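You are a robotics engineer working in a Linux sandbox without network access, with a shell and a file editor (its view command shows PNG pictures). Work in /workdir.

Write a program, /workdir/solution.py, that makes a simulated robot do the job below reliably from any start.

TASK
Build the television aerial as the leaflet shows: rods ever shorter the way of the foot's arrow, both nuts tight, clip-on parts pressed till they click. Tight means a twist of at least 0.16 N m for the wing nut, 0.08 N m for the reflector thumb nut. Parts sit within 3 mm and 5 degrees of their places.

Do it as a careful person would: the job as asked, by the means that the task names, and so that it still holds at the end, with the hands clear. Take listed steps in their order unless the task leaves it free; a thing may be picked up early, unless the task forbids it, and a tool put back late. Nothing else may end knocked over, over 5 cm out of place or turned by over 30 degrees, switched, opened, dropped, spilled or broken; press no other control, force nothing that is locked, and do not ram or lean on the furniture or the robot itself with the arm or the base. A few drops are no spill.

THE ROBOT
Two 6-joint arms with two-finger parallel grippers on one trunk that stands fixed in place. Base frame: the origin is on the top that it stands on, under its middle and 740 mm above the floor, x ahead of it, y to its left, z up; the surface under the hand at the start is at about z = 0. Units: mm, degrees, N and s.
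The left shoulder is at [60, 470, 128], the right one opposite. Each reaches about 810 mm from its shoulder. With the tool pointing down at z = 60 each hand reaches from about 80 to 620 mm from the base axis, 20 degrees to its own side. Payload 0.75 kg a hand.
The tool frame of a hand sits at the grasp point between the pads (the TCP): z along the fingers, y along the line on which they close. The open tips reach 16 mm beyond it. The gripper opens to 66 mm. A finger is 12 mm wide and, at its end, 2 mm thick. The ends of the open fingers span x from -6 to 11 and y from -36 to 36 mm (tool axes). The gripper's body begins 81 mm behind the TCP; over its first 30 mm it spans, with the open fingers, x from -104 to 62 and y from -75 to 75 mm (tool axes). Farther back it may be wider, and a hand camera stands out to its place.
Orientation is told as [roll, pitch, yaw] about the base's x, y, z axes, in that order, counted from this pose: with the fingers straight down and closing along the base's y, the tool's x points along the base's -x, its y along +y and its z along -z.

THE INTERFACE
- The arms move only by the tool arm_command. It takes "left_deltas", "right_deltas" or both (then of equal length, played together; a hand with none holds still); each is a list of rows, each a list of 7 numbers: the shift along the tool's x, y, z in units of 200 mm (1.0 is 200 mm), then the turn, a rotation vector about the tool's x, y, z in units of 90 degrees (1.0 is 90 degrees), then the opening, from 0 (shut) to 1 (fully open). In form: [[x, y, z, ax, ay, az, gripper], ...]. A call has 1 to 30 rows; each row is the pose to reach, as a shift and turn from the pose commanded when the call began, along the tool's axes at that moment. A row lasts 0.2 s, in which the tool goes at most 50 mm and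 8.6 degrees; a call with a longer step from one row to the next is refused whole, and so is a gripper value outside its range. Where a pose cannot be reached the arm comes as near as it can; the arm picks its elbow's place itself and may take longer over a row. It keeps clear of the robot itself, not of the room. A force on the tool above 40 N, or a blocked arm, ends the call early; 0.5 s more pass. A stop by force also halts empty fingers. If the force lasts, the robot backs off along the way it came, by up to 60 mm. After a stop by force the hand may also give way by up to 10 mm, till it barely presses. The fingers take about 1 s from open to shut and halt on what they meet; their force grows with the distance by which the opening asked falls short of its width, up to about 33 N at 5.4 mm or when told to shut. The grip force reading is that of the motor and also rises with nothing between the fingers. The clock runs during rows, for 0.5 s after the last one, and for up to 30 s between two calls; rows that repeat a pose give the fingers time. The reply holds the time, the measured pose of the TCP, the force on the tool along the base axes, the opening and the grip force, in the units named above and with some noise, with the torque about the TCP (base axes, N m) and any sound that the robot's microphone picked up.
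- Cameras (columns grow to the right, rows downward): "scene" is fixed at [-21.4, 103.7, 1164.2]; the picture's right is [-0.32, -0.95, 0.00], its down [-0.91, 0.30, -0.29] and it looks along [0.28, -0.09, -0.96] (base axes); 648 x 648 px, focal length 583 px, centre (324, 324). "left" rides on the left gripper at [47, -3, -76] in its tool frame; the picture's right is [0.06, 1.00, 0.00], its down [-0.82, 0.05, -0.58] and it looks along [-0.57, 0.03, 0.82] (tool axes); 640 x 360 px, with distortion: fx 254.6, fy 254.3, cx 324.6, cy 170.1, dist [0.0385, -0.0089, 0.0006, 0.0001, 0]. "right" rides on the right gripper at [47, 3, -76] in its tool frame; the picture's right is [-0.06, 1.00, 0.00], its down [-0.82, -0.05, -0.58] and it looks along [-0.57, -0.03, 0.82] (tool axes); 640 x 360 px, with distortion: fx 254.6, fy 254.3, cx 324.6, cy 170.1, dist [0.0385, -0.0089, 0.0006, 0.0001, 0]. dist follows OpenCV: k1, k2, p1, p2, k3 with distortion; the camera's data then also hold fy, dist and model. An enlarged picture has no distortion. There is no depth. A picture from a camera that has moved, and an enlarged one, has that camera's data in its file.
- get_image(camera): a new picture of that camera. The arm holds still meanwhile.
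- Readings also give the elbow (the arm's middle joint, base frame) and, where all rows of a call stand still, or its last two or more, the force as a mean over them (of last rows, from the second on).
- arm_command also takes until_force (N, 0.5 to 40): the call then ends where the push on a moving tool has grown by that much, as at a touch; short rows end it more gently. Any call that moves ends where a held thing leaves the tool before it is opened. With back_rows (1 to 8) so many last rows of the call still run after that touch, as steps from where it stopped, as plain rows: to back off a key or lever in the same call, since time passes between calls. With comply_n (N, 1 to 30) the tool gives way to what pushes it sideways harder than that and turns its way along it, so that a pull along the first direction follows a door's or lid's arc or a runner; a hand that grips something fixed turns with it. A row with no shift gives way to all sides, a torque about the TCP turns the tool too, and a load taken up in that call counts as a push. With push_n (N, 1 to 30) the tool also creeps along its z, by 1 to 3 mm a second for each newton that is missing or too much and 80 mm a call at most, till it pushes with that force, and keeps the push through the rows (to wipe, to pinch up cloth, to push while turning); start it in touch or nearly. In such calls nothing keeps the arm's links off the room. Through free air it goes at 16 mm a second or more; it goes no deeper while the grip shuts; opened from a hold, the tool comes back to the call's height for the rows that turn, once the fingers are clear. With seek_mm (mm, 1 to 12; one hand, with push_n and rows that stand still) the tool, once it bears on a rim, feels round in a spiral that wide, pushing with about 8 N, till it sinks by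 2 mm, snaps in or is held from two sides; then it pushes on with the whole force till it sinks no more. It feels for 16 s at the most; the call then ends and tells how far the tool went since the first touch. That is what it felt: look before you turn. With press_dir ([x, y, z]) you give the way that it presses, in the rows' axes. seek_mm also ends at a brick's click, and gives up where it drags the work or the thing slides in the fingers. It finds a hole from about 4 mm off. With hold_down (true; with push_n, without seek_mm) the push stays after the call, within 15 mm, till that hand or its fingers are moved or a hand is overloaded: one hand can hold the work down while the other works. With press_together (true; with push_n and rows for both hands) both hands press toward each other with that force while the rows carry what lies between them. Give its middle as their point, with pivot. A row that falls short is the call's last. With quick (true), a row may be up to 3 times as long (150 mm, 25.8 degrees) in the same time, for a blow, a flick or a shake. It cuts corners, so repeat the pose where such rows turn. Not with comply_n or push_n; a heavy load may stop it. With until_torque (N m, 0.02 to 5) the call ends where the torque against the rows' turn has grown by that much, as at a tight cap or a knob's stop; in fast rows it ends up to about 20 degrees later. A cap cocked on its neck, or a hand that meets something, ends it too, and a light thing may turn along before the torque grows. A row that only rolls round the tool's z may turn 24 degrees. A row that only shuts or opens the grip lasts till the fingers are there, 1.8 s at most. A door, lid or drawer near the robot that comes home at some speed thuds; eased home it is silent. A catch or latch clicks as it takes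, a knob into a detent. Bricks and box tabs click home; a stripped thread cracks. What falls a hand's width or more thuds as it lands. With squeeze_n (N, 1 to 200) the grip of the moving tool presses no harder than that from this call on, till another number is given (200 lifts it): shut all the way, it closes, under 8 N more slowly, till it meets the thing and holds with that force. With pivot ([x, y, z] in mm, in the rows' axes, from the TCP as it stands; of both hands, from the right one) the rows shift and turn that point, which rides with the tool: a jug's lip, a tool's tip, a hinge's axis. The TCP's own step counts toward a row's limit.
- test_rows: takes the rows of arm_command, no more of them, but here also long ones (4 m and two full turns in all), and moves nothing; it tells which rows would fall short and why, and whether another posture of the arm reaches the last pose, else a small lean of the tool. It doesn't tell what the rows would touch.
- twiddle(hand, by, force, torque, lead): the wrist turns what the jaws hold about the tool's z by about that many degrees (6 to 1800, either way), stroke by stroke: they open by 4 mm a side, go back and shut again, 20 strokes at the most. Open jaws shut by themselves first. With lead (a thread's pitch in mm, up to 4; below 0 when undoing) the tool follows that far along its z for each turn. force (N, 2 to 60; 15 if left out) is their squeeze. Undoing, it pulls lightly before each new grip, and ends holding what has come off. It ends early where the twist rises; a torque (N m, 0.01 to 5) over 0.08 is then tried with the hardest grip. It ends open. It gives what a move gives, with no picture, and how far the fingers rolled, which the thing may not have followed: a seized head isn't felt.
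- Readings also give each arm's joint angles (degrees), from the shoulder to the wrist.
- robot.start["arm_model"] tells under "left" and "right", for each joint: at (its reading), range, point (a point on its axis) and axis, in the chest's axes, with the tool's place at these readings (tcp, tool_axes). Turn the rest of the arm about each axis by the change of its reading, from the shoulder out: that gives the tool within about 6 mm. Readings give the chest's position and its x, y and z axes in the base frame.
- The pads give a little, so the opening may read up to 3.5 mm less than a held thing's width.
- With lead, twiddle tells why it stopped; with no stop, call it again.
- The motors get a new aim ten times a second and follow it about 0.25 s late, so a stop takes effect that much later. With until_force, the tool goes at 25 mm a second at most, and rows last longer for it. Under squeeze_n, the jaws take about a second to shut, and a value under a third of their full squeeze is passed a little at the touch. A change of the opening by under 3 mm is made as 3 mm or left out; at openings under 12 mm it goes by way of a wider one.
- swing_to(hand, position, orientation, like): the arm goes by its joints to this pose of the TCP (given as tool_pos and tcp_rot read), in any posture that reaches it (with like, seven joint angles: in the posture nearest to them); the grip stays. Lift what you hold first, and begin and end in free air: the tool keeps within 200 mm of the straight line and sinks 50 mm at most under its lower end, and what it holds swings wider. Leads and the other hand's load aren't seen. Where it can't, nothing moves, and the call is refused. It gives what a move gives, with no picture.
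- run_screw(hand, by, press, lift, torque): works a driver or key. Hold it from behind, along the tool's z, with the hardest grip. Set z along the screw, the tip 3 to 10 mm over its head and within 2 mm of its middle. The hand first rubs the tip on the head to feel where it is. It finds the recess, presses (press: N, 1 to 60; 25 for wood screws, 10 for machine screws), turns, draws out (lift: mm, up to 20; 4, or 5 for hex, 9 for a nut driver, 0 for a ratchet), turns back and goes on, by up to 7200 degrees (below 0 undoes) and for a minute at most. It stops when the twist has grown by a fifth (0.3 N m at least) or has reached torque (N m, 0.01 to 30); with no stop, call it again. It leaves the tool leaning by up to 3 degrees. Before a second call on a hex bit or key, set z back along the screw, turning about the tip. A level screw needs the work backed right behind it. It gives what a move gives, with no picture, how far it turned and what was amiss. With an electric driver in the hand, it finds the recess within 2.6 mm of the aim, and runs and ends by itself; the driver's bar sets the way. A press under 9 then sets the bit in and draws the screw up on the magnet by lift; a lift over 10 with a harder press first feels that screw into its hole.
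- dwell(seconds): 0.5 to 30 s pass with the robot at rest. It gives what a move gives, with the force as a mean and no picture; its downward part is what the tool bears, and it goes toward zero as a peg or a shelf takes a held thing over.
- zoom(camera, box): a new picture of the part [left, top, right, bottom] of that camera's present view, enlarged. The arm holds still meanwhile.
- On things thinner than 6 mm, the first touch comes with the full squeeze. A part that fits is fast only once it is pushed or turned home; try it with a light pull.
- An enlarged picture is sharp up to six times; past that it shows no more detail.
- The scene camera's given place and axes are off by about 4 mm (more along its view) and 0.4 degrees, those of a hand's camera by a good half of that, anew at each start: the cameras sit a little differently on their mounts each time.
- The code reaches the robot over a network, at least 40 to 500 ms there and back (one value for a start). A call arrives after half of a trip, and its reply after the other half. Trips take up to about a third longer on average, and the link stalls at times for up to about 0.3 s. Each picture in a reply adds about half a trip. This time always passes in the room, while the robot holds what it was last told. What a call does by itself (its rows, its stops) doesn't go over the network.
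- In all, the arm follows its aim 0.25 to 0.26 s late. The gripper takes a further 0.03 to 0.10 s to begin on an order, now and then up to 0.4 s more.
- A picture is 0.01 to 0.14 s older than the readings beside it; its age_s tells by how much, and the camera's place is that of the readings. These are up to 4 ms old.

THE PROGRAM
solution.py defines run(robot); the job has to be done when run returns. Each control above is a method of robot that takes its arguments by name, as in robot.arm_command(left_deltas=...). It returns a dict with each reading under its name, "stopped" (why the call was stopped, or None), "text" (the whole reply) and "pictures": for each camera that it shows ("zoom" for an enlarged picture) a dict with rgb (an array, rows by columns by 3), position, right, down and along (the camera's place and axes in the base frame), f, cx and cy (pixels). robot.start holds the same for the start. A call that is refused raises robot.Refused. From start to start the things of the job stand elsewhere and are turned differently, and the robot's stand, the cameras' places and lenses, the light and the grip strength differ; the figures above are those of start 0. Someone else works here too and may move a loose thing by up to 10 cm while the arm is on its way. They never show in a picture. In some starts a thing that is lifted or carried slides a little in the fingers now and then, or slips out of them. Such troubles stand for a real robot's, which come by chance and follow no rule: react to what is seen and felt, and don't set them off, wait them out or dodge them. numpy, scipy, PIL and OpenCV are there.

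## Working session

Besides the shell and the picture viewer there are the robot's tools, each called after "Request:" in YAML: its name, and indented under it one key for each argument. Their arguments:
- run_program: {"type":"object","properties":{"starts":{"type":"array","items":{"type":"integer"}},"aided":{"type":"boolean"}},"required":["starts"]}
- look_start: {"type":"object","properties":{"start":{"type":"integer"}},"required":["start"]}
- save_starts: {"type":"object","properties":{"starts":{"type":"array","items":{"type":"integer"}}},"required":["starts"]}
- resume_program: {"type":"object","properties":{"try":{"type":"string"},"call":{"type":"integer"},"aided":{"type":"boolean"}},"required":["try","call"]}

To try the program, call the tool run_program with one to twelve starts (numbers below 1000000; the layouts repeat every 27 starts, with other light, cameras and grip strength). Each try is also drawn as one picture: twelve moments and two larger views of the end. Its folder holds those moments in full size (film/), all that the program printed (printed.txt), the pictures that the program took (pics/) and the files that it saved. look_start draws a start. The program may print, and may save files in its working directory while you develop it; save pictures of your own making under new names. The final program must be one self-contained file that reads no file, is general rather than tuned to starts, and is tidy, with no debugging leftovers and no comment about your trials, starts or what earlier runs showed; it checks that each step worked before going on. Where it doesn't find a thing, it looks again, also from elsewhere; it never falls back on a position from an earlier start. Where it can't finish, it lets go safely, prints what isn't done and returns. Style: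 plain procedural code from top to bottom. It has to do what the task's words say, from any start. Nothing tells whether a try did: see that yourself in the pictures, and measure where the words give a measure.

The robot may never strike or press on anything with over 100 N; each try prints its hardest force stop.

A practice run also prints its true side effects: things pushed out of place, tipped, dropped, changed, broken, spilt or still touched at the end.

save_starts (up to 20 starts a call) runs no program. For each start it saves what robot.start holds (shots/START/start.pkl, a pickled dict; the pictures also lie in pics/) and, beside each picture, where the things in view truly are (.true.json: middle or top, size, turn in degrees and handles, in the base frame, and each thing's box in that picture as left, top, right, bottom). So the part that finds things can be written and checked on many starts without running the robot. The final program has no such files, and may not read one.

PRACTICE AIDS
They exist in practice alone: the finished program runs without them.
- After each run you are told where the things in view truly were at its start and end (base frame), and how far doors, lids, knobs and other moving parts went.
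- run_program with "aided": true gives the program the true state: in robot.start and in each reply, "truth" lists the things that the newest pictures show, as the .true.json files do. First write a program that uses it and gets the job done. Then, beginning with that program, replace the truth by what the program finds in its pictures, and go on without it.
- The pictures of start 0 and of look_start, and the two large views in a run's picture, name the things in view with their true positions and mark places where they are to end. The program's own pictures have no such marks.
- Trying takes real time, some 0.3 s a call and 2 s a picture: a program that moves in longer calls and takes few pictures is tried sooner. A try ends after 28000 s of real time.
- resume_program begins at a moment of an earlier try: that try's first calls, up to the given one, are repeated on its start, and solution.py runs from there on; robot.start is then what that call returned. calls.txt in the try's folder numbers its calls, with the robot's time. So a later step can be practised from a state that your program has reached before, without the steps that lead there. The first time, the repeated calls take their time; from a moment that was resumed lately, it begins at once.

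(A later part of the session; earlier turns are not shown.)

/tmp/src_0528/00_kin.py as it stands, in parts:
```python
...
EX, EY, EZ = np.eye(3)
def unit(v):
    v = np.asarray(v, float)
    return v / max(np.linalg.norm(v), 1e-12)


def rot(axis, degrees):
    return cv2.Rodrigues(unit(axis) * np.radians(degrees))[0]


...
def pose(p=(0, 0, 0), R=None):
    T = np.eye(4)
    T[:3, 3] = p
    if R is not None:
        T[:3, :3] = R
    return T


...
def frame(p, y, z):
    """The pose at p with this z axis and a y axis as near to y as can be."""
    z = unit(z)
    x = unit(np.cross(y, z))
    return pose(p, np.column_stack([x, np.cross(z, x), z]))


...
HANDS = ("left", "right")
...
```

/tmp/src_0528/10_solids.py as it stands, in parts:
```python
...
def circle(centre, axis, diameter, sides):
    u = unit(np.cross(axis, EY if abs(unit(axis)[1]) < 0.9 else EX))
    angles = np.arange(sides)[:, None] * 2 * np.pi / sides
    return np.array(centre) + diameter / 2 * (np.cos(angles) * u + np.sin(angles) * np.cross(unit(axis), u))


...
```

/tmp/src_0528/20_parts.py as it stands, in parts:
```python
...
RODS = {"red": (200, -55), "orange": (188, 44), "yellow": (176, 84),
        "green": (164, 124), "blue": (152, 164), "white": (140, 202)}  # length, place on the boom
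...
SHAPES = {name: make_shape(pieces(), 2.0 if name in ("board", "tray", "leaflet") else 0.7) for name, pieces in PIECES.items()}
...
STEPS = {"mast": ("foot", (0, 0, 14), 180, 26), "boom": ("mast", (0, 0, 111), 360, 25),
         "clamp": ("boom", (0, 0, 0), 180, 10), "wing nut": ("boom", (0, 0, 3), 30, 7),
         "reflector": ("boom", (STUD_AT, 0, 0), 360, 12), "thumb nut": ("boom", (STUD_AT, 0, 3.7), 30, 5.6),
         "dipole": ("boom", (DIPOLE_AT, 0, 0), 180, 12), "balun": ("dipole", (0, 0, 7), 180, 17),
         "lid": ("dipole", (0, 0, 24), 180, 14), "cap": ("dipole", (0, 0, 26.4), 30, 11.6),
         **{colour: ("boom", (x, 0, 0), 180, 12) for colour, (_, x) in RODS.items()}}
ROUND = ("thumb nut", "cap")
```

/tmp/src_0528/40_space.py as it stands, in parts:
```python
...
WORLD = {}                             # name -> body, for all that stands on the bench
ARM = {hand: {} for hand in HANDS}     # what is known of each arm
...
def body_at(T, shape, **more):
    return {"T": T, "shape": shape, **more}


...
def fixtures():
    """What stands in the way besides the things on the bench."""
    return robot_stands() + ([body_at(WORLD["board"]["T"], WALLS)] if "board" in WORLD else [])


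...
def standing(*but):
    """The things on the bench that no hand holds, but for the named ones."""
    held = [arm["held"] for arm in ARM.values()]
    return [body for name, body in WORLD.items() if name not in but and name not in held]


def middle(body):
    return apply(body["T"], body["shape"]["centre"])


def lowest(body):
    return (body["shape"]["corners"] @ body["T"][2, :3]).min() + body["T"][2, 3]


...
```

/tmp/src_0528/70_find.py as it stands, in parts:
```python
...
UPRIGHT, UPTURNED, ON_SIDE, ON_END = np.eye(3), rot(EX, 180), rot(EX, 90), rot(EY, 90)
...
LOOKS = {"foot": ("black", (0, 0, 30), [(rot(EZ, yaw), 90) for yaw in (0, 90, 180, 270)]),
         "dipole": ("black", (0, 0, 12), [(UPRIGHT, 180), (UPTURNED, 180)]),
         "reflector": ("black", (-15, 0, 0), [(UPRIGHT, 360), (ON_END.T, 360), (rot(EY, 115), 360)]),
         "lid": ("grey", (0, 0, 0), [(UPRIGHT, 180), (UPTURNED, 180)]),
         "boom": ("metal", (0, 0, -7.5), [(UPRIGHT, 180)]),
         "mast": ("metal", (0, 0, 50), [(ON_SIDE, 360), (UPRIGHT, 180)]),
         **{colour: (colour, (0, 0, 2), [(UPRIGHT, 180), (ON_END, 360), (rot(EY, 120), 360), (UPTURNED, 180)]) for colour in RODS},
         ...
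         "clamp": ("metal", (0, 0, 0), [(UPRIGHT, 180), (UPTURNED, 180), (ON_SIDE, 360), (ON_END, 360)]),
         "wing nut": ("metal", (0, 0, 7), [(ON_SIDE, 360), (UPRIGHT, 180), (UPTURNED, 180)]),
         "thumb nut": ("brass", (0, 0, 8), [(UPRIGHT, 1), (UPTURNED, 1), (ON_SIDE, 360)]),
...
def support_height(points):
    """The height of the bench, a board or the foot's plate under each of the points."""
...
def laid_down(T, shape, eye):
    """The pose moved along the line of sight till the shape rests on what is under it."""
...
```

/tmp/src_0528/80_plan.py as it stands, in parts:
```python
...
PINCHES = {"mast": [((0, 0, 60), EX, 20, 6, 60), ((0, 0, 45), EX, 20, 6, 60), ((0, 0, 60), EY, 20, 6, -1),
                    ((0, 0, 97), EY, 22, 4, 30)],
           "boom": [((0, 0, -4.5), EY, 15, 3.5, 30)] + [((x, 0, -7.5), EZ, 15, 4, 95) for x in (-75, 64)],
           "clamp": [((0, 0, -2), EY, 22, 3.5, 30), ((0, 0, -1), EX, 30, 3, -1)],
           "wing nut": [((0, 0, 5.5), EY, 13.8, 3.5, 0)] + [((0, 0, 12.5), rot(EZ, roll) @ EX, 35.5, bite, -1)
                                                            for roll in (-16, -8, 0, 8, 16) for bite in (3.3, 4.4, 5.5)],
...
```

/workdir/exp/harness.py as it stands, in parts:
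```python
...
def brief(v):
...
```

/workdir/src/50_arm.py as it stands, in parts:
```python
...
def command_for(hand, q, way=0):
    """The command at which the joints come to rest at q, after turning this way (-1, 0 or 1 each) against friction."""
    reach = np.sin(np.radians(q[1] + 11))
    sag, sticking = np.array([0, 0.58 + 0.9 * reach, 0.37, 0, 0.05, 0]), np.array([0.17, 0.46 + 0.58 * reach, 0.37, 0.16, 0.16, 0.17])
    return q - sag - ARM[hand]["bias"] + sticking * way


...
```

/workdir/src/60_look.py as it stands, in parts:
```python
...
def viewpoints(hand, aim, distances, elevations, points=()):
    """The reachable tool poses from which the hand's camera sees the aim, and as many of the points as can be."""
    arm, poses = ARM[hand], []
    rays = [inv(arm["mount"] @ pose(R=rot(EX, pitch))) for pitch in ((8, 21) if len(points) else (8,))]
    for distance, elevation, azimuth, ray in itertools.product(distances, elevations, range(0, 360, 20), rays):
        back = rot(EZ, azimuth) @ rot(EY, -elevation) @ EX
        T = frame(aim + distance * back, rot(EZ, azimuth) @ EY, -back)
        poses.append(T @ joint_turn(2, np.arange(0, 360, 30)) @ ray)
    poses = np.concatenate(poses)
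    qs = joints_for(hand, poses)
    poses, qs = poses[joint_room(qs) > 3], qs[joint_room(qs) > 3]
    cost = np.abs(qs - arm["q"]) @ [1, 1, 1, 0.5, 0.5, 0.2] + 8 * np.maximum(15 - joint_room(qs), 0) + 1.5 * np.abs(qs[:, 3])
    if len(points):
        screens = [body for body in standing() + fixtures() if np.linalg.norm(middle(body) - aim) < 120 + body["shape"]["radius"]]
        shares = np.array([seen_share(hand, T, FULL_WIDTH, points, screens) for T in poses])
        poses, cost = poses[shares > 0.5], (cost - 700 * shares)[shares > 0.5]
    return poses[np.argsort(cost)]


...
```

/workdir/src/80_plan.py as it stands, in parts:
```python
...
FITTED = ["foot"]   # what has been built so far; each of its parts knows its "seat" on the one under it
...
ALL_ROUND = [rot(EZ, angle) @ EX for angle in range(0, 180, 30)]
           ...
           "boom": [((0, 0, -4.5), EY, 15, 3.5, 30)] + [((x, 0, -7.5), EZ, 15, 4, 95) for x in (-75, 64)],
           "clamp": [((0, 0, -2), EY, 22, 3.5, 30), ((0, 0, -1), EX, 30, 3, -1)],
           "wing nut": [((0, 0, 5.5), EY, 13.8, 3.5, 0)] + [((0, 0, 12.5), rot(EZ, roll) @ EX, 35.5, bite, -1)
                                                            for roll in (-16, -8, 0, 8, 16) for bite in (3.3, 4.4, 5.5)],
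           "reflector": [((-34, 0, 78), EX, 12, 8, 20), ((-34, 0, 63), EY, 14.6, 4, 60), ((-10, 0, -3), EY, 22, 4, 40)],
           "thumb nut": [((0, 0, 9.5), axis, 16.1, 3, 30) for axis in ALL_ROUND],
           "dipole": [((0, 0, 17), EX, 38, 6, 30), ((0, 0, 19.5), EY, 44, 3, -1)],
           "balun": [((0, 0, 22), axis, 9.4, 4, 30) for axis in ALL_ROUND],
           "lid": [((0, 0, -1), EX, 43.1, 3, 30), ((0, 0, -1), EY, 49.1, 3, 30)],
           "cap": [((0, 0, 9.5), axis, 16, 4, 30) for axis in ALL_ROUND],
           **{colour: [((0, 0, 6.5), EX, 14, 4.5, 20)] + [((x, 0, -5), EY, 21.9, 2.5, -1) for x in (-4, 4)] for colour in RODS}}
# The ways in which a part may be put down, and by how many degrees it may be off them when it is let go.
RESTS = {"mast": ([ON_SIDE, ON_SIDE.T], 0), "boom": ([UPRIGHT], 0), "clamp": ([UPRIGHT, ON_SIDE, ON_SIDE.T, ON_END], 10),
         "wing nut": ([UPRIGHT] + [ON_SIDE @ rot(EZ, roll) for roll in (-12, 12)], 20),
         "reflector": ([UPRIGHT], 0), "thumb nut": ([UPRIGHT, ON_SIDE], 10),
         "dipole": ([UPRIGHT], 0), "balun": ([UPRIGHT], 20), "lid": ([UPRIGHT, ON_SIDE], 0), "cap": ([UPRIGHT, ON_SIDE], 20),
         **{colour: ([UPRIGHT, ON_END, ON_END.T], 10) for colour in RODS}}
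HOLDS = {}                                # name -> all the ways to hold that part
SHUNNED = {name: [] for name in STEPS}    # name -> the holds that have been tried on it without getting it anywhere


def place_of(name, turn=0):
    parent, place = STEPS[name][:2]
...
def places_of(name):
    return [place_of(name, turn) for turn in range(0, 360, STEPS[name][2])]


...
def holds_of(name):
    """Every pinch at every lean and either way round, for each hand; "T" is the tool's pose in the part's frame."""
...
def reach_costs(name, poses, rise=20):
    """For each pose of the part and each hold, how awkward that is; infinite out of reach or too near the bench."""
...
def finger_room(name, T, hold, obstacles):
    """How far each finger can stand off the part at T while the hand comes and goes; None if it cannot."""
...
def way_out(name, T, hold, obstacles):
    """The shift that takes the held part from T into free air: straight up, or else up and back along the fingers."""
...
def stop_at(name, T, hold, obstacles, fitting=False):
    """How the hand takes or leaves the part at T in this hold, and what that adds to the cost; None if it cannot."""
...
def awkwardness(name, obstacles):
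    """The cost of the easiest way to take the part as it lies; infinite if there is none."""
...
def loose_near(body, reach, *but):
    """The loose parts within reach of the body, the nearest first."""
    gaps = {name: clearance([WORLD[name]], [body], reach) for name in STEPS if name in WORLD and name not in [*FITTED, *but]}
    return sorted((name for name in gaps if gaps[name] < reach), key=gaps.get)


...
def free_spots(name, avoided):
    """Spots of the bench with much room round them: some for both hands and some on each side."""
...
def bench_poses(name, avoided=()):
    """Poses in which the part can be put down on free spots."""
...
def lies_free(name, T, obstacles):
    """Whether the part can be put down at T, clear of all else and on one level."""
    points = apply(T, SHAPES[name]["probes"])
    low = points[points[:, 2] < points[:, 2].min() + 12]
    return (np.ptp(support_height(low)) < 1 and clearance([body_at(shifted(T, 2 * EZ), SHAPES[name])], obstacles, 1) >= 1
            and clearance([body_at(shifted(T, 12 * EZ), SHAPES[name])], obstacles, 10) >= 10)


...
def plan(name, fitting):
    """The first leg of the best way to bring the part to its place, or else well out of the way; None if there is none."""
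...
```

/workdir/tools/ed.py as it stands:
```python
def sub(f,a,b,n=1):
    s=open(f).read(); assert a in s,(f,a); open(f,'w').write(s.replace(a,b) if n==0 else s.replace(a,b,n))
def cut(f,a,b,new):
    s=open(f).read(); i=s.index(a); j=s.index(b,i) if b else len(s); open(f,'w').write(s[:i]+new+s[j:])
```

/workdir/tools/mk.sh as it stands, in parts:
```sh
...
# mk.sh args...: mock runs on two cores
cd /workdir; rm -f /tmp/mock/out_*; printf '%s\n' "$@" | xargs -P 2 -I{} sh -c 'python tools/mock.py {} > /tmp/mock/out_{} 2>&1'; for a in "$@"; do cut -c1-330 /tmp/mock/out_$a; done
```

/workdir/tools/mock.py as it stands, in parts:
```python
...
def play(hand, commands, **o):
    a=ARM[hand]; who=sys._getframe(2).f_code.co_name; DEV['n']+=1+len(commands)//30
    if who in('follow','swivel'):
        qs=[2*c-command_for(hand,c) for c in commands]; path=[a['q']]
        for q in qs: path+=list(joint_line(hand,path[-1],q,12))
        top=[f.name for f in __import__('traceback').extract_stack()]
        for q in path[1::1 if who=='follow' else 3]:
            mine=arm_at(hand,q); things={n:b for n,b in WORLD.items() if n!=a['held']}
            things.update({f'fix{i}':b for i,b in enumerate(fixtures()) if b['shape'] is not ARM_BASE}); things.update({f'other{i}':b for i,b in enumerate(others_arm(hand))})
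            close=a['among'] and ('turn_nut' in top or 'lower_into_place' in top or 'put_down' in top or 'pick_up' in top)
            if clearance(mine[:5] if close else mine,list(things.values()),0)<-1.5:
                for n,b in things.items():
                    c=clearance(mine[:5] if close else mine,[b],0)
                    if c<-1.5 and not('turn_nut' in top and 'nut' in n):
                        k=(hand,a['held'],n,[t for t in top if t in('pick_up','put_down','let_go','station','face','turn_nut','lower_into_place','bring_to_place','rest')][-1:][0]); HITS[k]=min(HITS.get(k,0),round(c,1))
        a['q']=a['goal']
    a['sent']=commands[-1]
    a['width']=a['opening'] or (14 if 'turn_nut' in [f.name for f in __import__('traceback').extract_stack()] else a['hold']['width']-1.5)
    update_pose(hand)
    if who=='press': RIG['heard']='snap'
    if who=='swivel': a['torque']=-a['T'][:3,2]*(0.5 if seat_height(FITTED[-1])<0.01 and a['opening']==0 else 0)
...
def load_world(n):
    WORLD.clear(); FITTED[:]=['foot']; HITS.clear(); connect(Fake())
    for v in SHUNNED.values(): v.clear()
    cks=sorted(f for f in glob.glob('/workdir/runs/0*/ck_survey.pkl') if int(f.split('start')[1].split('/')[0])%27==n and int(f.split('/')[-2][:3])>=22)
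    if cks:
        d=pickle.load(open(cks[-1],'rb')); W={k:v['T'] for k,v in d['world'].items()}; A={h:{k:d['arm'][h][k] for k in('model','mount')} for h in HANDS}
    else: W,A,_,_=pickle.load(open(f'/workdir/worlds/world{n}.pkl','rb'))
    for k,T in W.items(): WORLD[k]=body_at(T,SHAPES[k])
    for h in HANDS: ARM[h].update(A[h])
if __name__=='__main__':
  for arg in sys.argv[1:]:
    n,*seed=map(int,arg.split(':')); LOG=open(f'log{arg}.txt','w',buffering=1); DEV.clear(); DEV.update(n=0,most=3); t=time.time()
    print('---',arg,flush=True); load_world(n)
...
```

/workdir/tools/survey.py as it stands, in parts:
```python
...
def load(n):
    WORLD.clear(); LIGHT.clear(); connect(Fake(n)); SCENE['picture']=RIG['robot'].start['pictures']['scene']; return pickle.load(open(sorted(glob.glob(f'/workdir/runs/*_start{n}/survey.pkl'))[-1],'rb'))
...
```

```bash
cd /workdir && python - <<'EOF'
import sys; sys.path.insert(0,'tools')
from ed import *
f='tools/mock.py'
sub(f,"qs=[2*c-command_for(hand,c) for c in commands]; path","qs=sys._getframe(2).f_locals['postures']; path")
sub(f,"round(c,1))","round(float(c),1))")
sub(f,"c<-1.5","c<-1.7",0)
EOF
grep -B3 -A2 NOWHERE /tmp/mock/log1.txt | cut -c1-200 | head -30; grep "plan" /tmp/mock/log1.txt | grep "<" | cut -c1-220; sed -n '/do_step cap/,$p' /tmp/mock/log2.txt | head
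```

```text
[73]   SEAT boom [0. 0. 0.] [0. 0. 0.] 1.00
[73] > do_step clamp 0
[73] > inspect clamp
[73]   NOWHERE go_and_look right
[73]   NOWHERE go_and_look left
[73]   NOWHERE go_and_look right
[73]   NOWHERE go_and_look left
[73] < inspect True
[73] > plan clamp True
--
[350]   SEAT balun [0. 0. 0.] [0. 0. 0.] 1.00
[350] > do_step lid 0
[350] > inspect lid
[350]   NOWHERE go_and_look left
[350]   NOWHERE go_and_look right
[350]   NOWHERE go_and_look left
[350]   NOWHERE go_and_look right
[350] < inspect True
[350] > plan lid True
[4] < plan leg(left w20/32 at [138. 263.  11.] lean 34 up 0.1 out 40 q8 -> left w20/32 at [374.  35.  22.] lean 50 up 1.0 out 1 q36 last True)
[42] < plan leg(left w15/27 at [213.  24.  23.] lean 1 up 1.0 out 40 q7 -> left w15/27 at [374.  35. 133.] lean 0 up 1.0 out 1 q23 last True)
[73] < plan leg(right w22/34 at [ 122. -290.    8.] lean 20 up 1.0 out 40 q26 -> right w22/34 at [374.  35. 133.] lean 20 up 1.0 out 1 q29 last True)
[106] < plan leg(right w35.5/48 at [ 221. -402.   17.] lean 32 up -0.0 out 40 q27 -> right w35.5/48 at [215.   0.   8.] lean 50 up 1.0 out 40 q18 last False)
[126] < plan leg(left w13.8/26 at [215.   0.   8.] lean 0 up 1.0 out 40 q34 -> left w13.8/26 at [374.  35. 136.] lean 0 up 1.0 out 1 q19 last True)
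[181] < plan leg(left w12/24 at [395. 409.  20.] lean 0 up 1.0 out 40 q50 -> left w12/24 at [373. 205. 133.] lean 0 up 1.0 out 1 q34 last True)
[211] < plan leg(right w16.1/28 at [ 282. -264.    8.] lean 1 up 1.0 out 40 q38 -> right w16.1/28 at [215.   0.   8.] lean 0 up 1.0 out 40 q34 last False)
[231] < plan leg(left w16.1/28 at [215.   0.   8.] lean 10 up 1.0 out 40 q32 -> left w16.1/28 at [373. 205. 137.] lean 10 up 1.0 out 1 q33 last True)
[285] < plan leg(left w38/50 at [366. 355.  20.] lean 0 up 1.0 out 40 q44 -> left w38/50 at [373. 155. 133.] lean 0 up 1.0 out 1 q41 last True)
[322] < plan leg(left w9.4/21 at [407. 290.   8.] lean 10 up 1.0 out 40 q49 -> left w9.4/21 at [373. 155. 140.] lean 10 up 1.0 out 1 q33 last True)
[350] < plan leg(left w49.1/61 at [321. 290.  15.] lean 10 up 1.0 out 40 q34 -> left w49.1/61 at [373. 155. 157.] lean 10 up 1.0 out 1 q28 last True)
[387] < plan leg(left w16/28 at [515. 302.   7.] lean 2 up 1.0 out 40 q36 -> left w16/28 at [373. 155. 159.] lean 0 up 1.0 out 1 q36 last True)
[424] < plan leg(right w14/26 at [ 395. -325.   21.] lean 0 up 1.0 out 40 q49 -> right w14/26 at [215.   0.  20.] lean 0 up 1.0 out 40 q36 last False)
[446] < plan leg(left w14/26 at [215.   0.  20.] lean 0 up 1.0 out 40 q33 -> left w14/26 at [374.  90. 133.] lean 0 up 1.0 out 1 q36 last True)
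[481] < plan leg(right w14/26 at [ 394. -220.   20.] lean 10 up 1.0 out 40 q43 -> right w14/26 at [374.  -9. 133.] lean 10 up 1.0 out 1 q26 last True)
[518] < plan leg(right w14/26 at [ 395. -395.   21.] lean 0 up 1.0 out 40 q47 -> right w14/26 at [374. -49. 133.] lean 0 up 1.0 out 1 q29 last True)
[552] < plan leg(right w14/26 at [ 394. -290.   20.] lean 0 up 1.0 out 40 q51 -> right w14/26 at [374. -89. 133.] lean 0 up 1.0 out 1 q35 last True)
[586] < plan leg(right w14/26 at [ 394. -360.   21.] lean 0 up 1.0 out 40 q48 -> right w14/26 at [ 374. -129.  133.] lean 0 up 1.0 out 1 q38 last True)
[620] < plan leg(right w14/26 at [ 394. -255.   20.] lean 10 up 1.0 out 40 q46 -> right w14/26 at [ 374. -167.  133.] lean 10 up 1.0 out 1 q41 last True)
[433] > do_step cap 0
[433] > inspect cap
[439] < inspect True
[439] > plan cap True
[439] < do_step TROUBLE there is no way to take the cap
[439] FAILED cap there is no way to take the cap
```

```bash
cd /workdir && python - <<'EOF'
import sys; sys.path.insert(0,'tools')
from ed import *
sub('src/60_look.py','''        poses, cost = poses[shares > 0.5], (cost - 700 * shares)[shares > 0.5]''','''        good = shares > 0.55 * shares.max(initial=0)
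        poses, cost = poses[good], (cost - 700 * shares)[good]''')
EOF
cat > /tmp/a.py <<'EOF'
import sys; sys.path.insert(0,'/workdir/tools')
from mock import *
import mock
load_world(2)
T=WORLD['cap']['T']; print(T, lowest(WORLD['cap']), support_height(middle(WORLD['cap'])[None]))
print(loose_near(WORLD['cap'],60,'cap'), awkwardness('cap',standing('cap')+fixtures()))
c=reach_costs('cap',T[None])[0]; hs=holds_of('cap')
for i in np.argsort(c)[:40]:
    if np.isfinite(c[i]): print(i,hs[i]['hand'],c[i].round(2),(T@hs[i]['T'])[2,:3], hs[i]['T'][:3,2], finger_room('cap',T,hs[i],standing('cap')+fixtures()))
EOF
python /tmp/a.py
```

```text
[[  0.99  -0.13   0.02 267.25]
 [ -0.13  -0.99  -0.   254.62]
 [  0.02   0.    -1.    22.69]
 [  0.     0.     0.     1.  ]] 5.567548459058742 [8.]
['lid', 'mast'] 0.02666574364957067
234 left 0.03 [ 0.02  0.   -1.  ] [-0.  0.  1.] 6
270 left 0.03 [-0.02 -0.   -1.  ] [-0.  0.  1.] 6
342 left 0.04 [-0.02  0.01 -1.  ] [0. 0. 1.] 6
198 left 0.04 [-0.02 -0.01 -1.  ] [-0.  0.  1.] 6
162 left 0.04 [ 0.02  0.01 -1.  ] [-0.  0.  1.] 6
414 left 0.06 [-0.01  0.02 -1.  ] [-0. -0.  1.] 6
126 left 0.06 [-0.01 -0.02 -1.  ] [-0.  0.  1.] 6
90 left 0.06 [ 0.01  0.02 -1.  ] [-0.  0.  1.] 6
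54 left 0.06 [ 0.   -0.02 -1.  ] [0. 0. 1.] 6
18 left 0.06 [-0.    0.02 -1.  ] [0. 0. 1.] 6
378 left 0.63 [ 0.01 -0.02 -1.  ] [-0. -0.  1.] 6
306 left 1.23 [ 0.02 -0.01 -1.  ] [0. 0. 1.] 6
```

```bash
cd /workdir && python - <<'EOF'
import sys; sys.path.insert(0,'tools')
from ed import *
sub('tools/mock.py',"    for h in HANDS: ARM[h].update(A[h])\n","    for h in HANDS: ARM[h].update(A[h])\n    for k in STEPS:\n        if k in WORLD and k in ('cap','thumb nut','wing nut','clamp','lid','balun'): WORLD[k]['T']=laid_down(WORLD[k]['T'],SHAPES[k],middle(WORLD[k])+EZ)\n")
f='src/80_plan.py'
sub(f,'''"thumb nut": [((0, 0, 9.5), axis, 16.1, 3, 30) for axis in ALL_ROUND],''','''"thumb nut": [((0, 0, z), axis, 16.1, bite, most) for axis in ALL_ROUND for z, bite, most in ((9.5, 3, 30), (7.5, 1.5, -1))],''')
sub(f,'''"cap": [((0, 0, 9.5), axis, 16, 4, 30) for axis in ALL_ROUND],''','''"cap": [((0, 0, z), axis, 16, bite, most) for axis in ALL_ROUND for z, bite, most in ((9.5, 4, 30), (7, 2.5, -1))],''')
EOF
cat > /tmp/rests.py <<'EOF'
import sys; sys.path.insert(0,'/workdir/tools')
from mock import *
from scipy.spatial import ConvexHull
load_world(0)
def stable(name):
    sh=SHAPES[name]; c=sh['corners']; h=ConvexHull(c)
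    vol=[ConvexHull(s['corners']).volume for s in sh['solids']]; com=np.average([s['corners'].mean(0) for s in sh['solids']],0,vol)
    out={}
    dice=np.random.default_rng(0)
    for d in dice.normal(size=(300,3)):
        d=unit(d)
        for step in (8,4,2,1,.5,.2):
            for _ in range(60):
                cand=[unit(d+np.radians(step)*v) for v in circle((0,0,0),d,2,12)]+[d]
                hs=[((c-com)@x).max() for x in cand]; j=int(np.argmin(hs))
                if j==12: break
                d=cand[j]
        key=tuple(np.round(np.array([abs(d[0]) if STEPS[name][2]<360 else d[0],abs(d[1]),d[2]] if name not in ROUND+('balun_',) else [np.hypot(*d[:2]),0,d[2]])*8)/8)
        out.setdefault(key,[]).append(d)
    return sorted(((len(v)/3,v[0]) for v in out.values()),key=lambda e:-e[0])
for name in sys.argv[1:] or [n for n in STEPS if n not in list(RODS)[1:]]:
    keep=WORLD[name]['T']
    for share,d in stable(name):
        if share<2: continue
        R=frame((0,0,0),np.cross(d,[.3,.5,.8]),-d)[:3,:3].T; res=[]
        known=min(np.degrees(np.arccos(np.clip((r@rot(EZ,a))[2]@-d,-1,1))) for r,_ in LOOKS[name][2] for a in (range(0,360,10) if name in ROUND else (0,180) if STEPS[name][2]<360 else (0,)))
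        for yaw in (10,100,190,280):
            T=pose(np.array([230,-230 if name!='boom' else -100,0])-rot(EZ,yaw)@R@SHAPES[name]['centre'],rot(EZ,yaw)@R); T[2,3]+=8-lowest(body_at(T,SHAPES[name])); WORLD[name]['T']=T
            hide={k:WORLD.pop(k) for k in list(WORLD) if k in STEPS and k!=name and k not in FITTED}
            for i in range(1,5):
                leg=plan(name,True)
                if leg is None: i=0; break
                if leg['last']: break
                WORLD[name]['T']=leg['to']['T']
            res.append(i); WORLD.update(hide)
        print(f'{name:10s} {share:3.0f}% down {d} look-off {known:.0f} legs {res}',flush=True)
    WORLD[name]['T']=keep
EOF
(python /tmp/rests.py mast boom clamp "wing nut" reflector > /tmp/r1.txt 2>&1 &); python /tmp/rests.py "thumb nut" dipole balun lid cap red > /tmp/r2.txt 2>&1; sleep 20; cat /tmp/r1.txt /tmp/r2.txt
```

```text
mast        73% down [ 0.   -1.   -0.01] look-off 1 legs [1, 1, 1, 1]
mast        26% down [-0.97  0.   -0.23] look-off 77 legs [0, 1, 1, 1]
boom        75% down [-0. -1.  0.] look-off 90 legs [0, 0, 0, 0]
boom        19% down [-0. -0. -1.] look-off 0 legs [1, 0, 1, 0]
boom         3% down [ 0.02 -0.39  0.92] look-off 157 legs [0, 0, 0, 0]
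clamp       37% down [-0. -0.  1.] look-off 0 legs [0, 0, 0, 0]
clamp       28% down [ 0. -0. -1.] look-off 0 legs [1, 1, 1, 1]
clamp       22% down [-0. -1.  0.] look-off 0 legs [2, 2, 2, 2]
clamp       13% down [-1. -0. -0.] look-off 0 legs [0, 1, 0, 1]
wing nut    48% down [0.16 0.99 0.  ] look-off 9 legs [2, 2, 2, 2]
wing nut    26% down [ 0.   -0.83  0.56] look-off 34 legs [0, 0, 0, 0]
wing nut    22% down [-0.  0. -1.] look-off 0 legs [2, 2, 2, 2]
wing nut     4% down [-0. -0.  1.] look-off 0 legs [0, 0, 0, 0]
reflector   50% down [-1. -0. -0.] look-off 0 legs [2, 2, 2, 2]
reflector   38% down [0.91 0.   0.41] look-off 1 legs [2, 2, 2, 1]
reflector   13% down [ 0. -0. -1.] look-off 0 legs [1, 2, 1, 2]
thumb nut   62% down [ 0.16 -0.99 -0.  ] look-off 1 legs [2, 2, 2, 2]
thumb nut   21% down [-0. -0.  1.] look-off 0 legs [3, 3, 3, 3]
thumb nut    9% down [ 0.84  0.13 -0.53] look-off 32 legs [2, 2, 2, 1]
thumb nut    8% down [-0.  0. -1.] look-off 0 legs [2, 2, 2, 2]
dipole      49% down [ 1. -0. -0.] look-off 90 legs [2, 2, 2, 2]
dipole      29% down [0. 0. 1.] look-off 0 legs [0, 0, 0, 0]
dipole      22% down [-0. -0. -1.] look-off 0 legs [2, 2, 2, 2]
balun       40% down [0.92 0.   0.4 ] look-off 2 legs [0, 0, 0, 0]
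balun       31% down [ 0. -0. -1.] look-off 0 legs [2, 2, 2, 2]
balun       28% down [-0.   -0.87  0.49] look-off 1 legs [0, 0, 0, 0]
lid         54% down [0. 0. 1.] look-off 0 legs [0, 0, 0, 0]
lid         36% down [ 0. -0. -1.] look-off 0 legs [2, 2, 2, 2]
lid          6% down [-1. -0.  0.] look-off 90 legs [0, 2, 0, 1]
lid          4% down [ 0.  1. -0.] look-off 90 legs [0, 2, 0, 1]
cap         71% down [ 0.16 -0.99  0.  ] look-off 1 legs [2, 2, 2, 2]
cap         12% down [-0.  0. -1.] look-off 0 legs [2, 2, 2, 2]
cap          9% down [-0.11  0.69  0.72] look-off 44 legs [0, 0, 0, 0]
cap          8% down [-0. -0.  1.] look-off 0 legs [3, 3, 3, 3]
red         61% down [ 1. -0.  0.] look-off 0 legs [0, 0, 0, 0]
red         27% down [-0. -0.  1.] look-off 0 legs [0, 0, 0, 0]
red         12% down [-0.  0. -1.] look-off 0 legs [2, 2, 2, 2]
```

```bash
cd /workdir && cat > /tmp/a.py <<'EOF'
import sys; sys.path.insert(0,'/workdir/tools')
from mock import *
import mock
load_world(0)
for k in list(STEPS):
    if k!='red': WORLD.pop(k)
name='red'
R=rot(EZ,10)@ON_END
T=pose(np.array([230,-230,0])-R@SHAPES[name]['centre'],R); T[2,3]+=8-lowest(body_at(T,SHAPES[name])); WORLD[name]['T']=T
c=reach_costs(name,T[None])[0]; hs=holds_of(name); obs=standing(name)+fixtures()
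for i in np.flatnonzero(np.isfinite(c)):
    print(i,hs[i]['hand'],c[i].round(2),(T@hs[i]['T'])[2,:3], hs[i]['T'][:3,2], finger_room(name,T,hs[i],obs), way_out(name,T,hs[i],obs), support_height(T[None,:3,3]))
ps=np.array(bench_poses(name)); cc=reach_costs(name,ps)
up=ps[:,2,2]>.9
print(np.flatnonzero(np.isfinite(cc[up]).any(0)))
print([lies_free(name,p,obs) for p in ps[up][:12]])
EOF
python /tmp/a.py | cut -c1-170
```

```text
309 right 2.56 [-0.87  0.   -0.5 ] [0.5  0.   0.87] 6 [ 0.  0. 40.] [7.99]
310 right 1.05 [-0.77  0.   -0.64] [0.64 0.   0.77] 6 [ 0.  0. 40.] [7.99]
311 right 0.84 [-0.64  0.   -0.77] [0.77 0.   0.64] 6 [ 0.  0. 40.] [7.99]
312 right 0.63 [-0.5   0.   -0.87] [0.87 0.   0.5 ] 6 [ 0.  0. 40.] [7.99]
313 right 0.42 [-0.34  0.   -0.94] [0.94 0.   0.34] 6 [ 0.  0. 40.] [7.99]
314 right 0.21 [-0.17  0.   -0.98] [0.98 0.   0.17] 6 [ 0.  0. 40.] [7.99]
315 right 0.0 [-0.  0. -1.] [1. 0. 0.] 6 [ 0.  0. 40.] [7.99]
316 right 0.21 [ 0.17  0.   -0.98] [ 0.98  0.   -0.17] 6 [ 0.  0. 40.] [7.99]
317 right 0.42 [ 0.34  0.   -0.94] [ 0.94  0.   -0.34] 6 [ 0.  0. 40.] [7.99]
318 right 0.63 [ 0.5   0.   -0.87] [ 0.87  0.   -0.5 ] 6 [ 0.  0. 40.] [7.99]
319 right 0.84 [ 0.64  0.   -0.77] [ 0.77  0.   -0.64] 6 [ 0.  0. 40.] [7.99]
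347 right 0.84 [ 0.64  0.   -0.77] [0.77 0.   0.64] 6 [ 0.  0. 40.] [7.99]
348 right 0.63 [ 0.5   0.   -0.87] [0.87 0.   0.5 ] 6 [ 0.  0. 40.] [7.99]
349 right 0.42 [ 0.34  0.   -0.94] [0.94 0.   0.34] 6 [ 0.  0. 40.] [7.99]
350 right 0.21 [ 0.17  0.   -0.98] [0.98 0.   0.17] 6 [ 0.  0. 40.] [7.99]
351 right 0.0 [ 0.  0. -1.] [1. 0. 0.] 6 [ 0.  0. 40.] [7.99]
352 right 0.21 [-0.17  0.   -0.98] [ 0.98  0.   -0.17] 6 [ 0.  0. 40.] [7.99]
353 right 0.42 [-0.34  0.   -0.94] [ 0.94  0.   -0.34] 6 [ 0.  0. 40.] [7.99]
354 right 0.63 [-0.5   0.   -0.87] [ 0.87  0.   -0.5 ] 6 [ 0.  0. 40.] [7.99]
[  0   1   2   3   4   5  32  33  34  35  36  37  38  39  40  67  68  69  70  71 216 217 218 219 220 221 248 249 250 251 252 253 254 255 256 283 284 285 286 287]
[True, True, True, True, True, True, True, True, True, True, True, True]
```

```bash
cd /workdir && python -c "
import json;d=json.load(open('dims.json'));print({k:round(v,1) for k,v in d.items() if k.startswith(('rod','cl_','ld_','bl_','w','hub','cap','th_','dp_'))})" && python - <<'EOF'
import sys; sys.path.insert(0,'/workdir/tools')
from ed import *
f='/workdir/src/80_plan.py'
cut(f,'           "clamp": [((0, 0, -2)','HOLDS = {}','''           "clamp": [((0, 0, -2), EY, 22, 3.5, 30), ((0, 0, -1), EX, 30, 3, -1)]
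           + [((0, y, z), EX, 30, 2, -1) for y in (-9, 9) for z in (-4.5, 0)] + [((x, 0, -1), EY, 22, 2, -1) for x in (-9, 9)],
           "wing nut": [((0, 0, 5.5), EY, 13.8, 3.5, 0), ((0, 0, 7), EY, 13.8, 1.5, -1)]
           + [((0, 0, 12.5), rot(EZ, roll) @ EX, 35.5, bite, -1) for roll in (-16, -8, 0, 8, 16) for bite in (3.3, 4.4, 5.5)]
           + [((0, 0, z), EX, 35.5, 1.5, -1) for z in (9, 12.5)],
           "reflector": [((-34, 0, 78), EX, 12, 8, 20), ((-34, 0, 63), EY, 14.6, 4, 60), ((-10, 0, -3), EY, 22, 4, 40)],
           "thumb nut": [((0, 0, z), axis, 16.1, bite, most) for axis in ALL_ROUND for z, bite, most in ((9.5, 3, 30), (7.5, 1.5, -1))],
           "dipole": [((0, 0, 17), EX, 38, 6, 30), ((0, 0, 19.5), EY, 44, 3, -1), ((0, 0, -6), EY, 21.9, 3, -1)],
           "balun": [((0, 0, z), axis, 9.4, bite, most) for axis in ALL_ROUND for z, bite, most in ((22, 4, 30), (18, 2.5, -1))],
           "lid": [((0, 0, z), axis, width, bite, most) for axis, width in ((EX, 43.1), (EY, 49.1))
                   for z, bite, most in ((-1, 3, 30), (0.5, 2, -1), (-4.5, 2, -1))],
           "cap": [((0, 0, z), axis, 16, bite, most) for axis in ALL_ROUND for z, bite, most in ((9.5, 4, 30), (7, 2.5, -1))],
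           **{colour: [((0, 0, 6.5), EX, 14, 4.5, 20)] + [((x, 0, z), EY, 21.9, 2.5, -1) for x in (-3, 3) for z in (-5, -3, -1)]
              for colour in RODS}}
# The ways in which a part may be put down, and by how many degrees it may be off them when it is let go.
RESTS = {"mast": ([ON_SIDE, ON_SIDE.T], 0), "boom": ([UPRIGHT], 0), "clamp": ([UPRIGHT, ON_SIDE, ON_SIDE.T], 10),
         "wing nut": ([UPRIGHT] + [ON_SIDE @ rot(EZ, roll) for roll in (-12, 12)], 20),
         "reflector": ([UPRIGHT], 0), "thumb nut": ([UPRIGHT, ON_SIDE], 10), "dipole": ([UPRIGHT, ON_END, ON_END.T], 0),
         "balun": ([UPRIGHT], 40), "lid": ([UPRIGHT, ON_SIDE, ON_END], 0), "cap": ([UPRIGHT, ON_SIDE], 20),
         **{colour: ([UPRIGHT, ON_END, ON_END.T], 10) for colour in RODS}}
''')
f='/workdir/src/70_find.py'
sub(f,'"dipole": ("black", (0, 0, 12), [(UPRIGHT, 180), (UPTURNED, 180)])','"dipole": ("black", (0, 0, 12), [(UPRIGHT, 180), (UPTURNED, 180), (ON_END, 360)])')
sub(f,'[(ON_SIDE, 360), (UPRIGHT, 180)]),','[(ON_SIDE, 360), (UPRIGHT, 180), (rot(EY, 77), 360)]),')
sub(f,'"wing nut": ("metal", (0, 0, 7), [(ON_SIDE, 360), (UPRIGHT, 180), (UPTURNED, 180)])','"wing nut": ("metal", (0, 0, 7), [(ON_SIDE, 360), (UPRIGHT, 180), (UPTURNED, 180), (rot(EX, 124), 360)])')
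sub('/tmp/rests.py',"[230,-230 if name!='boom' else -100,0]","[230,-200,0] if name!='boom' else [240,-280,0]")
EOF
(python /tmp/rests.py boom clamp "wing nut" balun > /tmp/r1.txt 2>&1 &); python /tmp/rests.py dipole lid red > /tmp/r2.txt 2>&1; sleep 30; cat /tmp/r1.txt /tmp/r2.txt
```

```text
{'cl_web': 3, 'cl_w': 22, 'cl_leg': 8, 'cl_hole': 5.5, 'bl_t': 1.8, 'bl_hex': 11.5, 'bl_neck': 26.6, 'bl_hd': 6.5, 'bl_x': 31.2, 'bl_y': 37.1, 'bl_d': 9.4, 'bl_top': 31, 'bl_e': 4.2, 'bl_cx': 11.7, 'bl_c0': 10, 'bl_c1': 15.8, 'bl_cz': 5.5, 'w0x': 6, 'w0z': 1.5, 'w1x': 17, 'w1z': 8.3, 'w2x': 18, 'w2z': 16, 'w3x': 11, 'w3z': 17, 'w4x': 5, 'w4z': 9, 'hub_h': 9, 'hub_d': 13.8, 'w_hole': 5.6, 'wing_t': 3, 'rod_z': 8.7, 'rod_w': 21.9, 'rod_leg': 12, 'rod_top': 12.8, 'rod_d': 5.7, 'th_c': 4, 'th_cd': 11, 'th_h': 14, 'th_d': 16.1, 'th_hole': 4.5, 'dp_floor': 7, 'dp_rim': 24, 'dp_z': 11.5, 'dp_x': 11, 'dp_r': 102, 'dp_d': 5.8, 'dp_l': 30, 'dp_w': 22, 'dp_leg': 12, 'dp_web': 3.5, 'dp_wall': 3, 'ld_top': 2.4, 'ld_skirt': 7.4, 'ld_x': 43.1, 'ld_y': 49.1, 'ld_hole': 10.3, 'cap_d': 16, 'cap_h': 14.9, 'cap_top': 17, 'cap_e': 11.6, 'cap_hole': 10.0}
boom        75% down [-0. -1.  0.] look-off 90 legs [0, 0, 0, 0]
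boom        19% down [-0. -0. -1.] look-off 0 legs [1, 0, 1, 0]
boom         3% down [ 0.02 -0.39  0.92] look-off 157 legs [0, 0, 0, 0]
clamp       37% down [-0. -0.  1.] look-off 0 legs [3, 3, 3, 3]
clamp       28% down [ 0. -0. -1.] look-off 0 legs [1, 1, 1, 1]
clamp       22% down [-0. -1.  0.] look-off 0 legs [2, 2, 2, 2]
clamp       13% down [-1. -0. -0.] look-off 0 legs [2, 1, 2, 1]
wing nut    48% down [0.16 0.99 0.  ] look-off 9 legs [2, 2, 2, 2]
dipole      49% down [ 1. -0. -0.] look-off 0 legs [2, 2, 2, 2]
dipole      29% down [0. 0. 1.] look-off 0 legs [3, 3, 3, 3]
dipole      22% down [-0. -0. -1.] look-off 0 legs [2, 2, 2, 2]
lid         54% down [0. 0. 1.] look-off 0 legs [2, 2, 2, 2]
lid         36% down [ 0. -0. -1.] look-off 0 legs [1, 1, 1, 1]
lid          6% down [-1. -0.  0.] look-off 90 legs [2, 2, 2, 1]
lid          4% down [ 0.  1. -0.] look-off 90 legs [2, 2, 2, 1]
red         61% down [ 1. -0.  0.] look-off 0 legs [0, 0, 0, 0]
red         27% down [-0. -0.  1.] look-off 0 legs [0, 0, 0, 0]
red         12% down [-0.  0. -1.] look-off 0 legs [2, 2, 2, 2]
```

```bash
cd /workdir && cat /tmp/r1.txt | tail -7; cat > /tmp/a.py <<'EOF'
import sys; sys.path.insert(0,'/workdir/tools')
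from mock import *
import mock
load_world(0)
name='red'; hs=holds_of(name)
for i,h in enumerate(hs[:len(hs)//2]):
    if i>=72 and i%72<36 and h['clear'] and h['T'][2,2]<0.1:
        tip=h['tips'][:,2].min()+12
        print(i//72,PINCHES[name][i//72][0],h['T'][:3,2],round(tip,1), 'on end',round(7-h['tips'][:,0].max(),1))
EOF
python /tmp/a.py | cut -c1-170 | awk 'NR<=24'
```

```text
boom        19% down [-0. -0. -1.] look-off 0 legs [1, 0, 1, 0]
boom         3% down [ 0.02 -0.39  0.92] look-off 157 legs [0, 0, 0, 0]
clamp       37% down [-0. -0.  1.] look-off 0 legs [3, 3, 3, 3]
clamp       28% down [ 0. -0. -1.] look-off 0 legs [1, 1, 1, 1]
clamp       22% down [-0. -1.  0.] look-off 0 legs [2, 2, 2, 2]
clamp       13% down [-1. -0. -0.] look-off 0 legs [2, 1, 2, 1]
wing nut    48% down [0.16 0.99 0.  ] look-off 9 legs [2, 2, 2, 2]
1 (-3, 0, -5) [-0.98  0.   -0.17] 1.6 on end 11.9
1 (-3, 0, -5) [-1.  0. -0.] 2.0 on end 12.8
1 (-3, 0, -5) [1. 0. 0.] 0.7 on end 7.2
1 (-3, 0, -5) [ 0.98  0.   -0.17] 0.3 on end 6.4
1 (-3, 0, -5) [ 0.94  0.   -0.34] 0.1 on end 5.7
1 (-3, 0, -5) [ 0.87  0.   -0.5 ] 0.1 on end 5.1
2 (-3, 0, -3) [1. 0. 0.] 2.7 on end 7.2
2 (-3, 0, -3) [ 0.98  0.   -0.17] 2.3 on end 6.4
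2 (-3, 0, -3) [ 0.94  0.   -0.34] 2.1 on end 5.7
3 (-3, 0, -1) [1. 0. 0.] 4.7 on end 7.2
3 (-3, 0, -1) [ 0.98  0.   -0.17] 4.3 on end 6.4
4 (3, 0, -5) [-0.87  0.   -0.5 ] 1.3 on end 3.9
4 (3, 0, -5) [-0.94  0.   -0.34] 1.3 on end 4.9
4 (3, 0, -5) [-0.98  0.   -0.17] 1.6 on end 5.9
4 (3, 0, -5) [-1.  0. -0.] 2.0 on end 6.8
4 (3, 0, -5) [1. 0. 0.] 0.7 on end 1.2
4 (3, 0, -5) [ 0.98  0.   -0.17] 0.3 on end 0.4
5 (3, 0, -3) [-0.94  0.   -0.34] 3.3 on end 4.9
5 (3, 0, -3) [-0.98  0.   -0.17] 3.6 on end 5.9
5 (3, 0, -3) [-1.  0. -0.] 4.0 on end 6.8
5 (3, 0, -3) [1. 0. 0.] 2.7 on end 1.2
```

```bash
cd /workdir && cat /tmp/r1.txt | tail -6; python - <<'EOF'
import sys; sys.path.insert(0,'/workdir/tools')
from ed import *
f='/workdir/src/80_plan.py'
sub(f,"for x in (-3, 3) for z in (-5, -3, -1)]","for x in (-5, 5) for z in (-5.5, -4.2, -2.5)]")
EOF
cat > /tmp/a.py <<'EOF'
import sys; sys.path.insert(0,'/workdir/tools')
from mock import *
import mock
load_world(0)
name='boom'
for k in list(STEPS):
    if k!=name: WORLD.pop(k)
R=rot(EZ,100)
T=pose(np.array([240,-280,0])-R@SHAPES[name]['centre'],R); T[2,3]+=8-lowest(body_at(T,SHAPES[name])); WORLD[name]['T']=T
c=reach_costs(name,T[None])[0]; hs=holds_of(name); obs=standing(name)+fixtures()
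for i in np.flatnonzero(np.isfinite(c))[:8]:
    print(i,hs[i]['hand'],c[i].round(2),(T@hs[i]['T'])[2,:3], finger_room(name,T,hs[i],obs), way_out(name,T,hs[i],obs))
g=reach_costs(name,np.array(places_of(name)),39)[0]; print([(int(i),hs[i]['hand']) for i in np.flatnonzero(np.isfinite(g)) if hs[i]['fits']])
ps=np.array(bench_poses(name)); print(np.array(free_spots(name,[])).round())
print(np.reshape([int(lies_free(name,p,obs)) for p in ps],(-1,12)))
EOF
python /tmp/a.py | cut -c1-400;  python /tmp/rests.py red
```

```text
wing nut    48% down [0.16 0.99 0.  ] look-off 9 legs [2, 2, 2, 2]
wing nut    26% down [ 0.   -0.83  0.56] look-off 0 legs [3, 3, 3, 2]
wing nut    22% down [-0.  0. -1.] look-off 0 legs [2, 2, 2, 2]
wing nut     4% down [-0. -0.  1.] look-off 0 legs [0, 0, 0, 0]
balun       40% down [0.92 0.   0.4 ] look-off 2 legs [2, 2, 2, 2]
balun       31% down [ 0. -0. -1.] look-off 0 legs [1, 1, 1, 1]
216 right 0.0 [ 0.  0. -1.] 6 [ 0.  0. 40.]
217 right 0.21 [ 0.17  0.   -0.98] 6 [ 0.  0. 40.]
218 right 0.42 [ 0.34  0.   -0.94] 6 [ 0.  0. 40.]
219 right 0.63 [ 0.5   0.   -0.87] 6 [ 0.  0. 40.]
248 right 0.84 [-0.64  0.   -0.77] 6 [ 0.  0. 40.]
249 right 0.63 [-0.5   0.   -0.87] 6 [ 0.  0. 40.]
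250 right 0.42 [-0.34  0.   -0.94] 6 [ 0.  0. 40.]
251 right 0.21 [-0.17  0.   -0.98] 6 [ 0.  0. 40.]
[(0, 'left'), (33, 'left'), (34, 'left'), (35, 'left'), (36, 'left'), (69, 'left'), (70, 'left'), (71, 'left'), (72, 'left'), (73, 'left'), (74, 'left'), (75, 'left'), (93, 'left'), (94, 'left'), (108, 'left'), (109, 'left'), (110, 'left'), (111, 'left'), (112, 'left'), (129, 'left'), (130, 'left'), (144, 'left'), (145, 'left'), (146, 'left'), (179, 'left'), (180, 'left'), (181, 'left'), (182, 'le
[[ 200.    0.    8.]
 [ 140.  -15.    0.]
 [ 140.   45.    0.]
 [ 140.  135.    0.]
 [ 200.  120.    8.]
 [ 470.  510.    0.]
 [ 140. -135.    0.]
 [ 200. -150.    8.]
 [ 470. -510.    8.]]
[[0 0 0 1 0 0 0 0 0 1 0 0]
 [0 0 0 1 0 0 0 0 0 1 0 0]
 [0 0 0 1 0 0 0 0 0 1 0 0]
 [0 0 0 1 0 0 0 0 0 1 0 0]
 [0 0 0 0 0 0 0 0 0 0 0 0]
 [1 0 0 0 0 0 1 0 0 0 0 0]
 [0 0 0 1 0 0 0 0 0 1 0 0]
 [0 0 0 1 0 0 0 0 0 1 0 0]
 [0 0 0 0 0 0 0 0 0 0 0 0]]
red         61% down [ 1. -0.  0.] look-off 0 legs [2, 2, 2, 2]
red         27% down [-0. -0.  1.] look-off 0 legs [3, 3, 3, 3]
red         12% down [-0.  0. -1.] look-off 0 legs [2, 2, 2, 2]
```

```bash
cd /workdir && pkill -f rests.py; cat >> /tmp/a.py <<'EOF'
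print('--')
leg=plan(name,True); print(leg and mock.brief(leg))
print([(int(i),stop_at(name,places_of(name)[0],hs[i],obs,True) is not None) for i in np.flatnonzero(np.isfinite(g)) if hs[i]['fits'] and i%216<72])
print(np.flatnonzero(np.isfinite(c)))
cc=reach_costs(name,ps)
for j in (3,9): print(np.flatnonzero(np.isfinite(cc[j])))
EOF
python /tmp/a.py | cut -c1-400 | sed -n '/--/,$p'
```

```text
--
leg(right w15/27 at [ 240. -280.   23.] lean 20 up 1.0 out 40 q40 -> right w15/27 at [366.  30. 133.] lean 20 up 1.0 out 1 q31 last True)
[(0, True), (33, True), (34, True), (35, True), (36, True), (69, True), (70, True), (71, True), (218, True), (219, True), (254, True), (255, True)]
[216 217 218 219 248 249 250 251 252 253 254 255 256 285 286 287]
[  0   1   2   3  34  35  36  37  38  39  40  70  71 216 217 218 248 249 250 251 252 253 254 285 286 287]
[  0   1   2  32  33  34  35  36  37  38  69  70  71 216 217 218 219 250 251 252 253 254 255 256 286 287]
```

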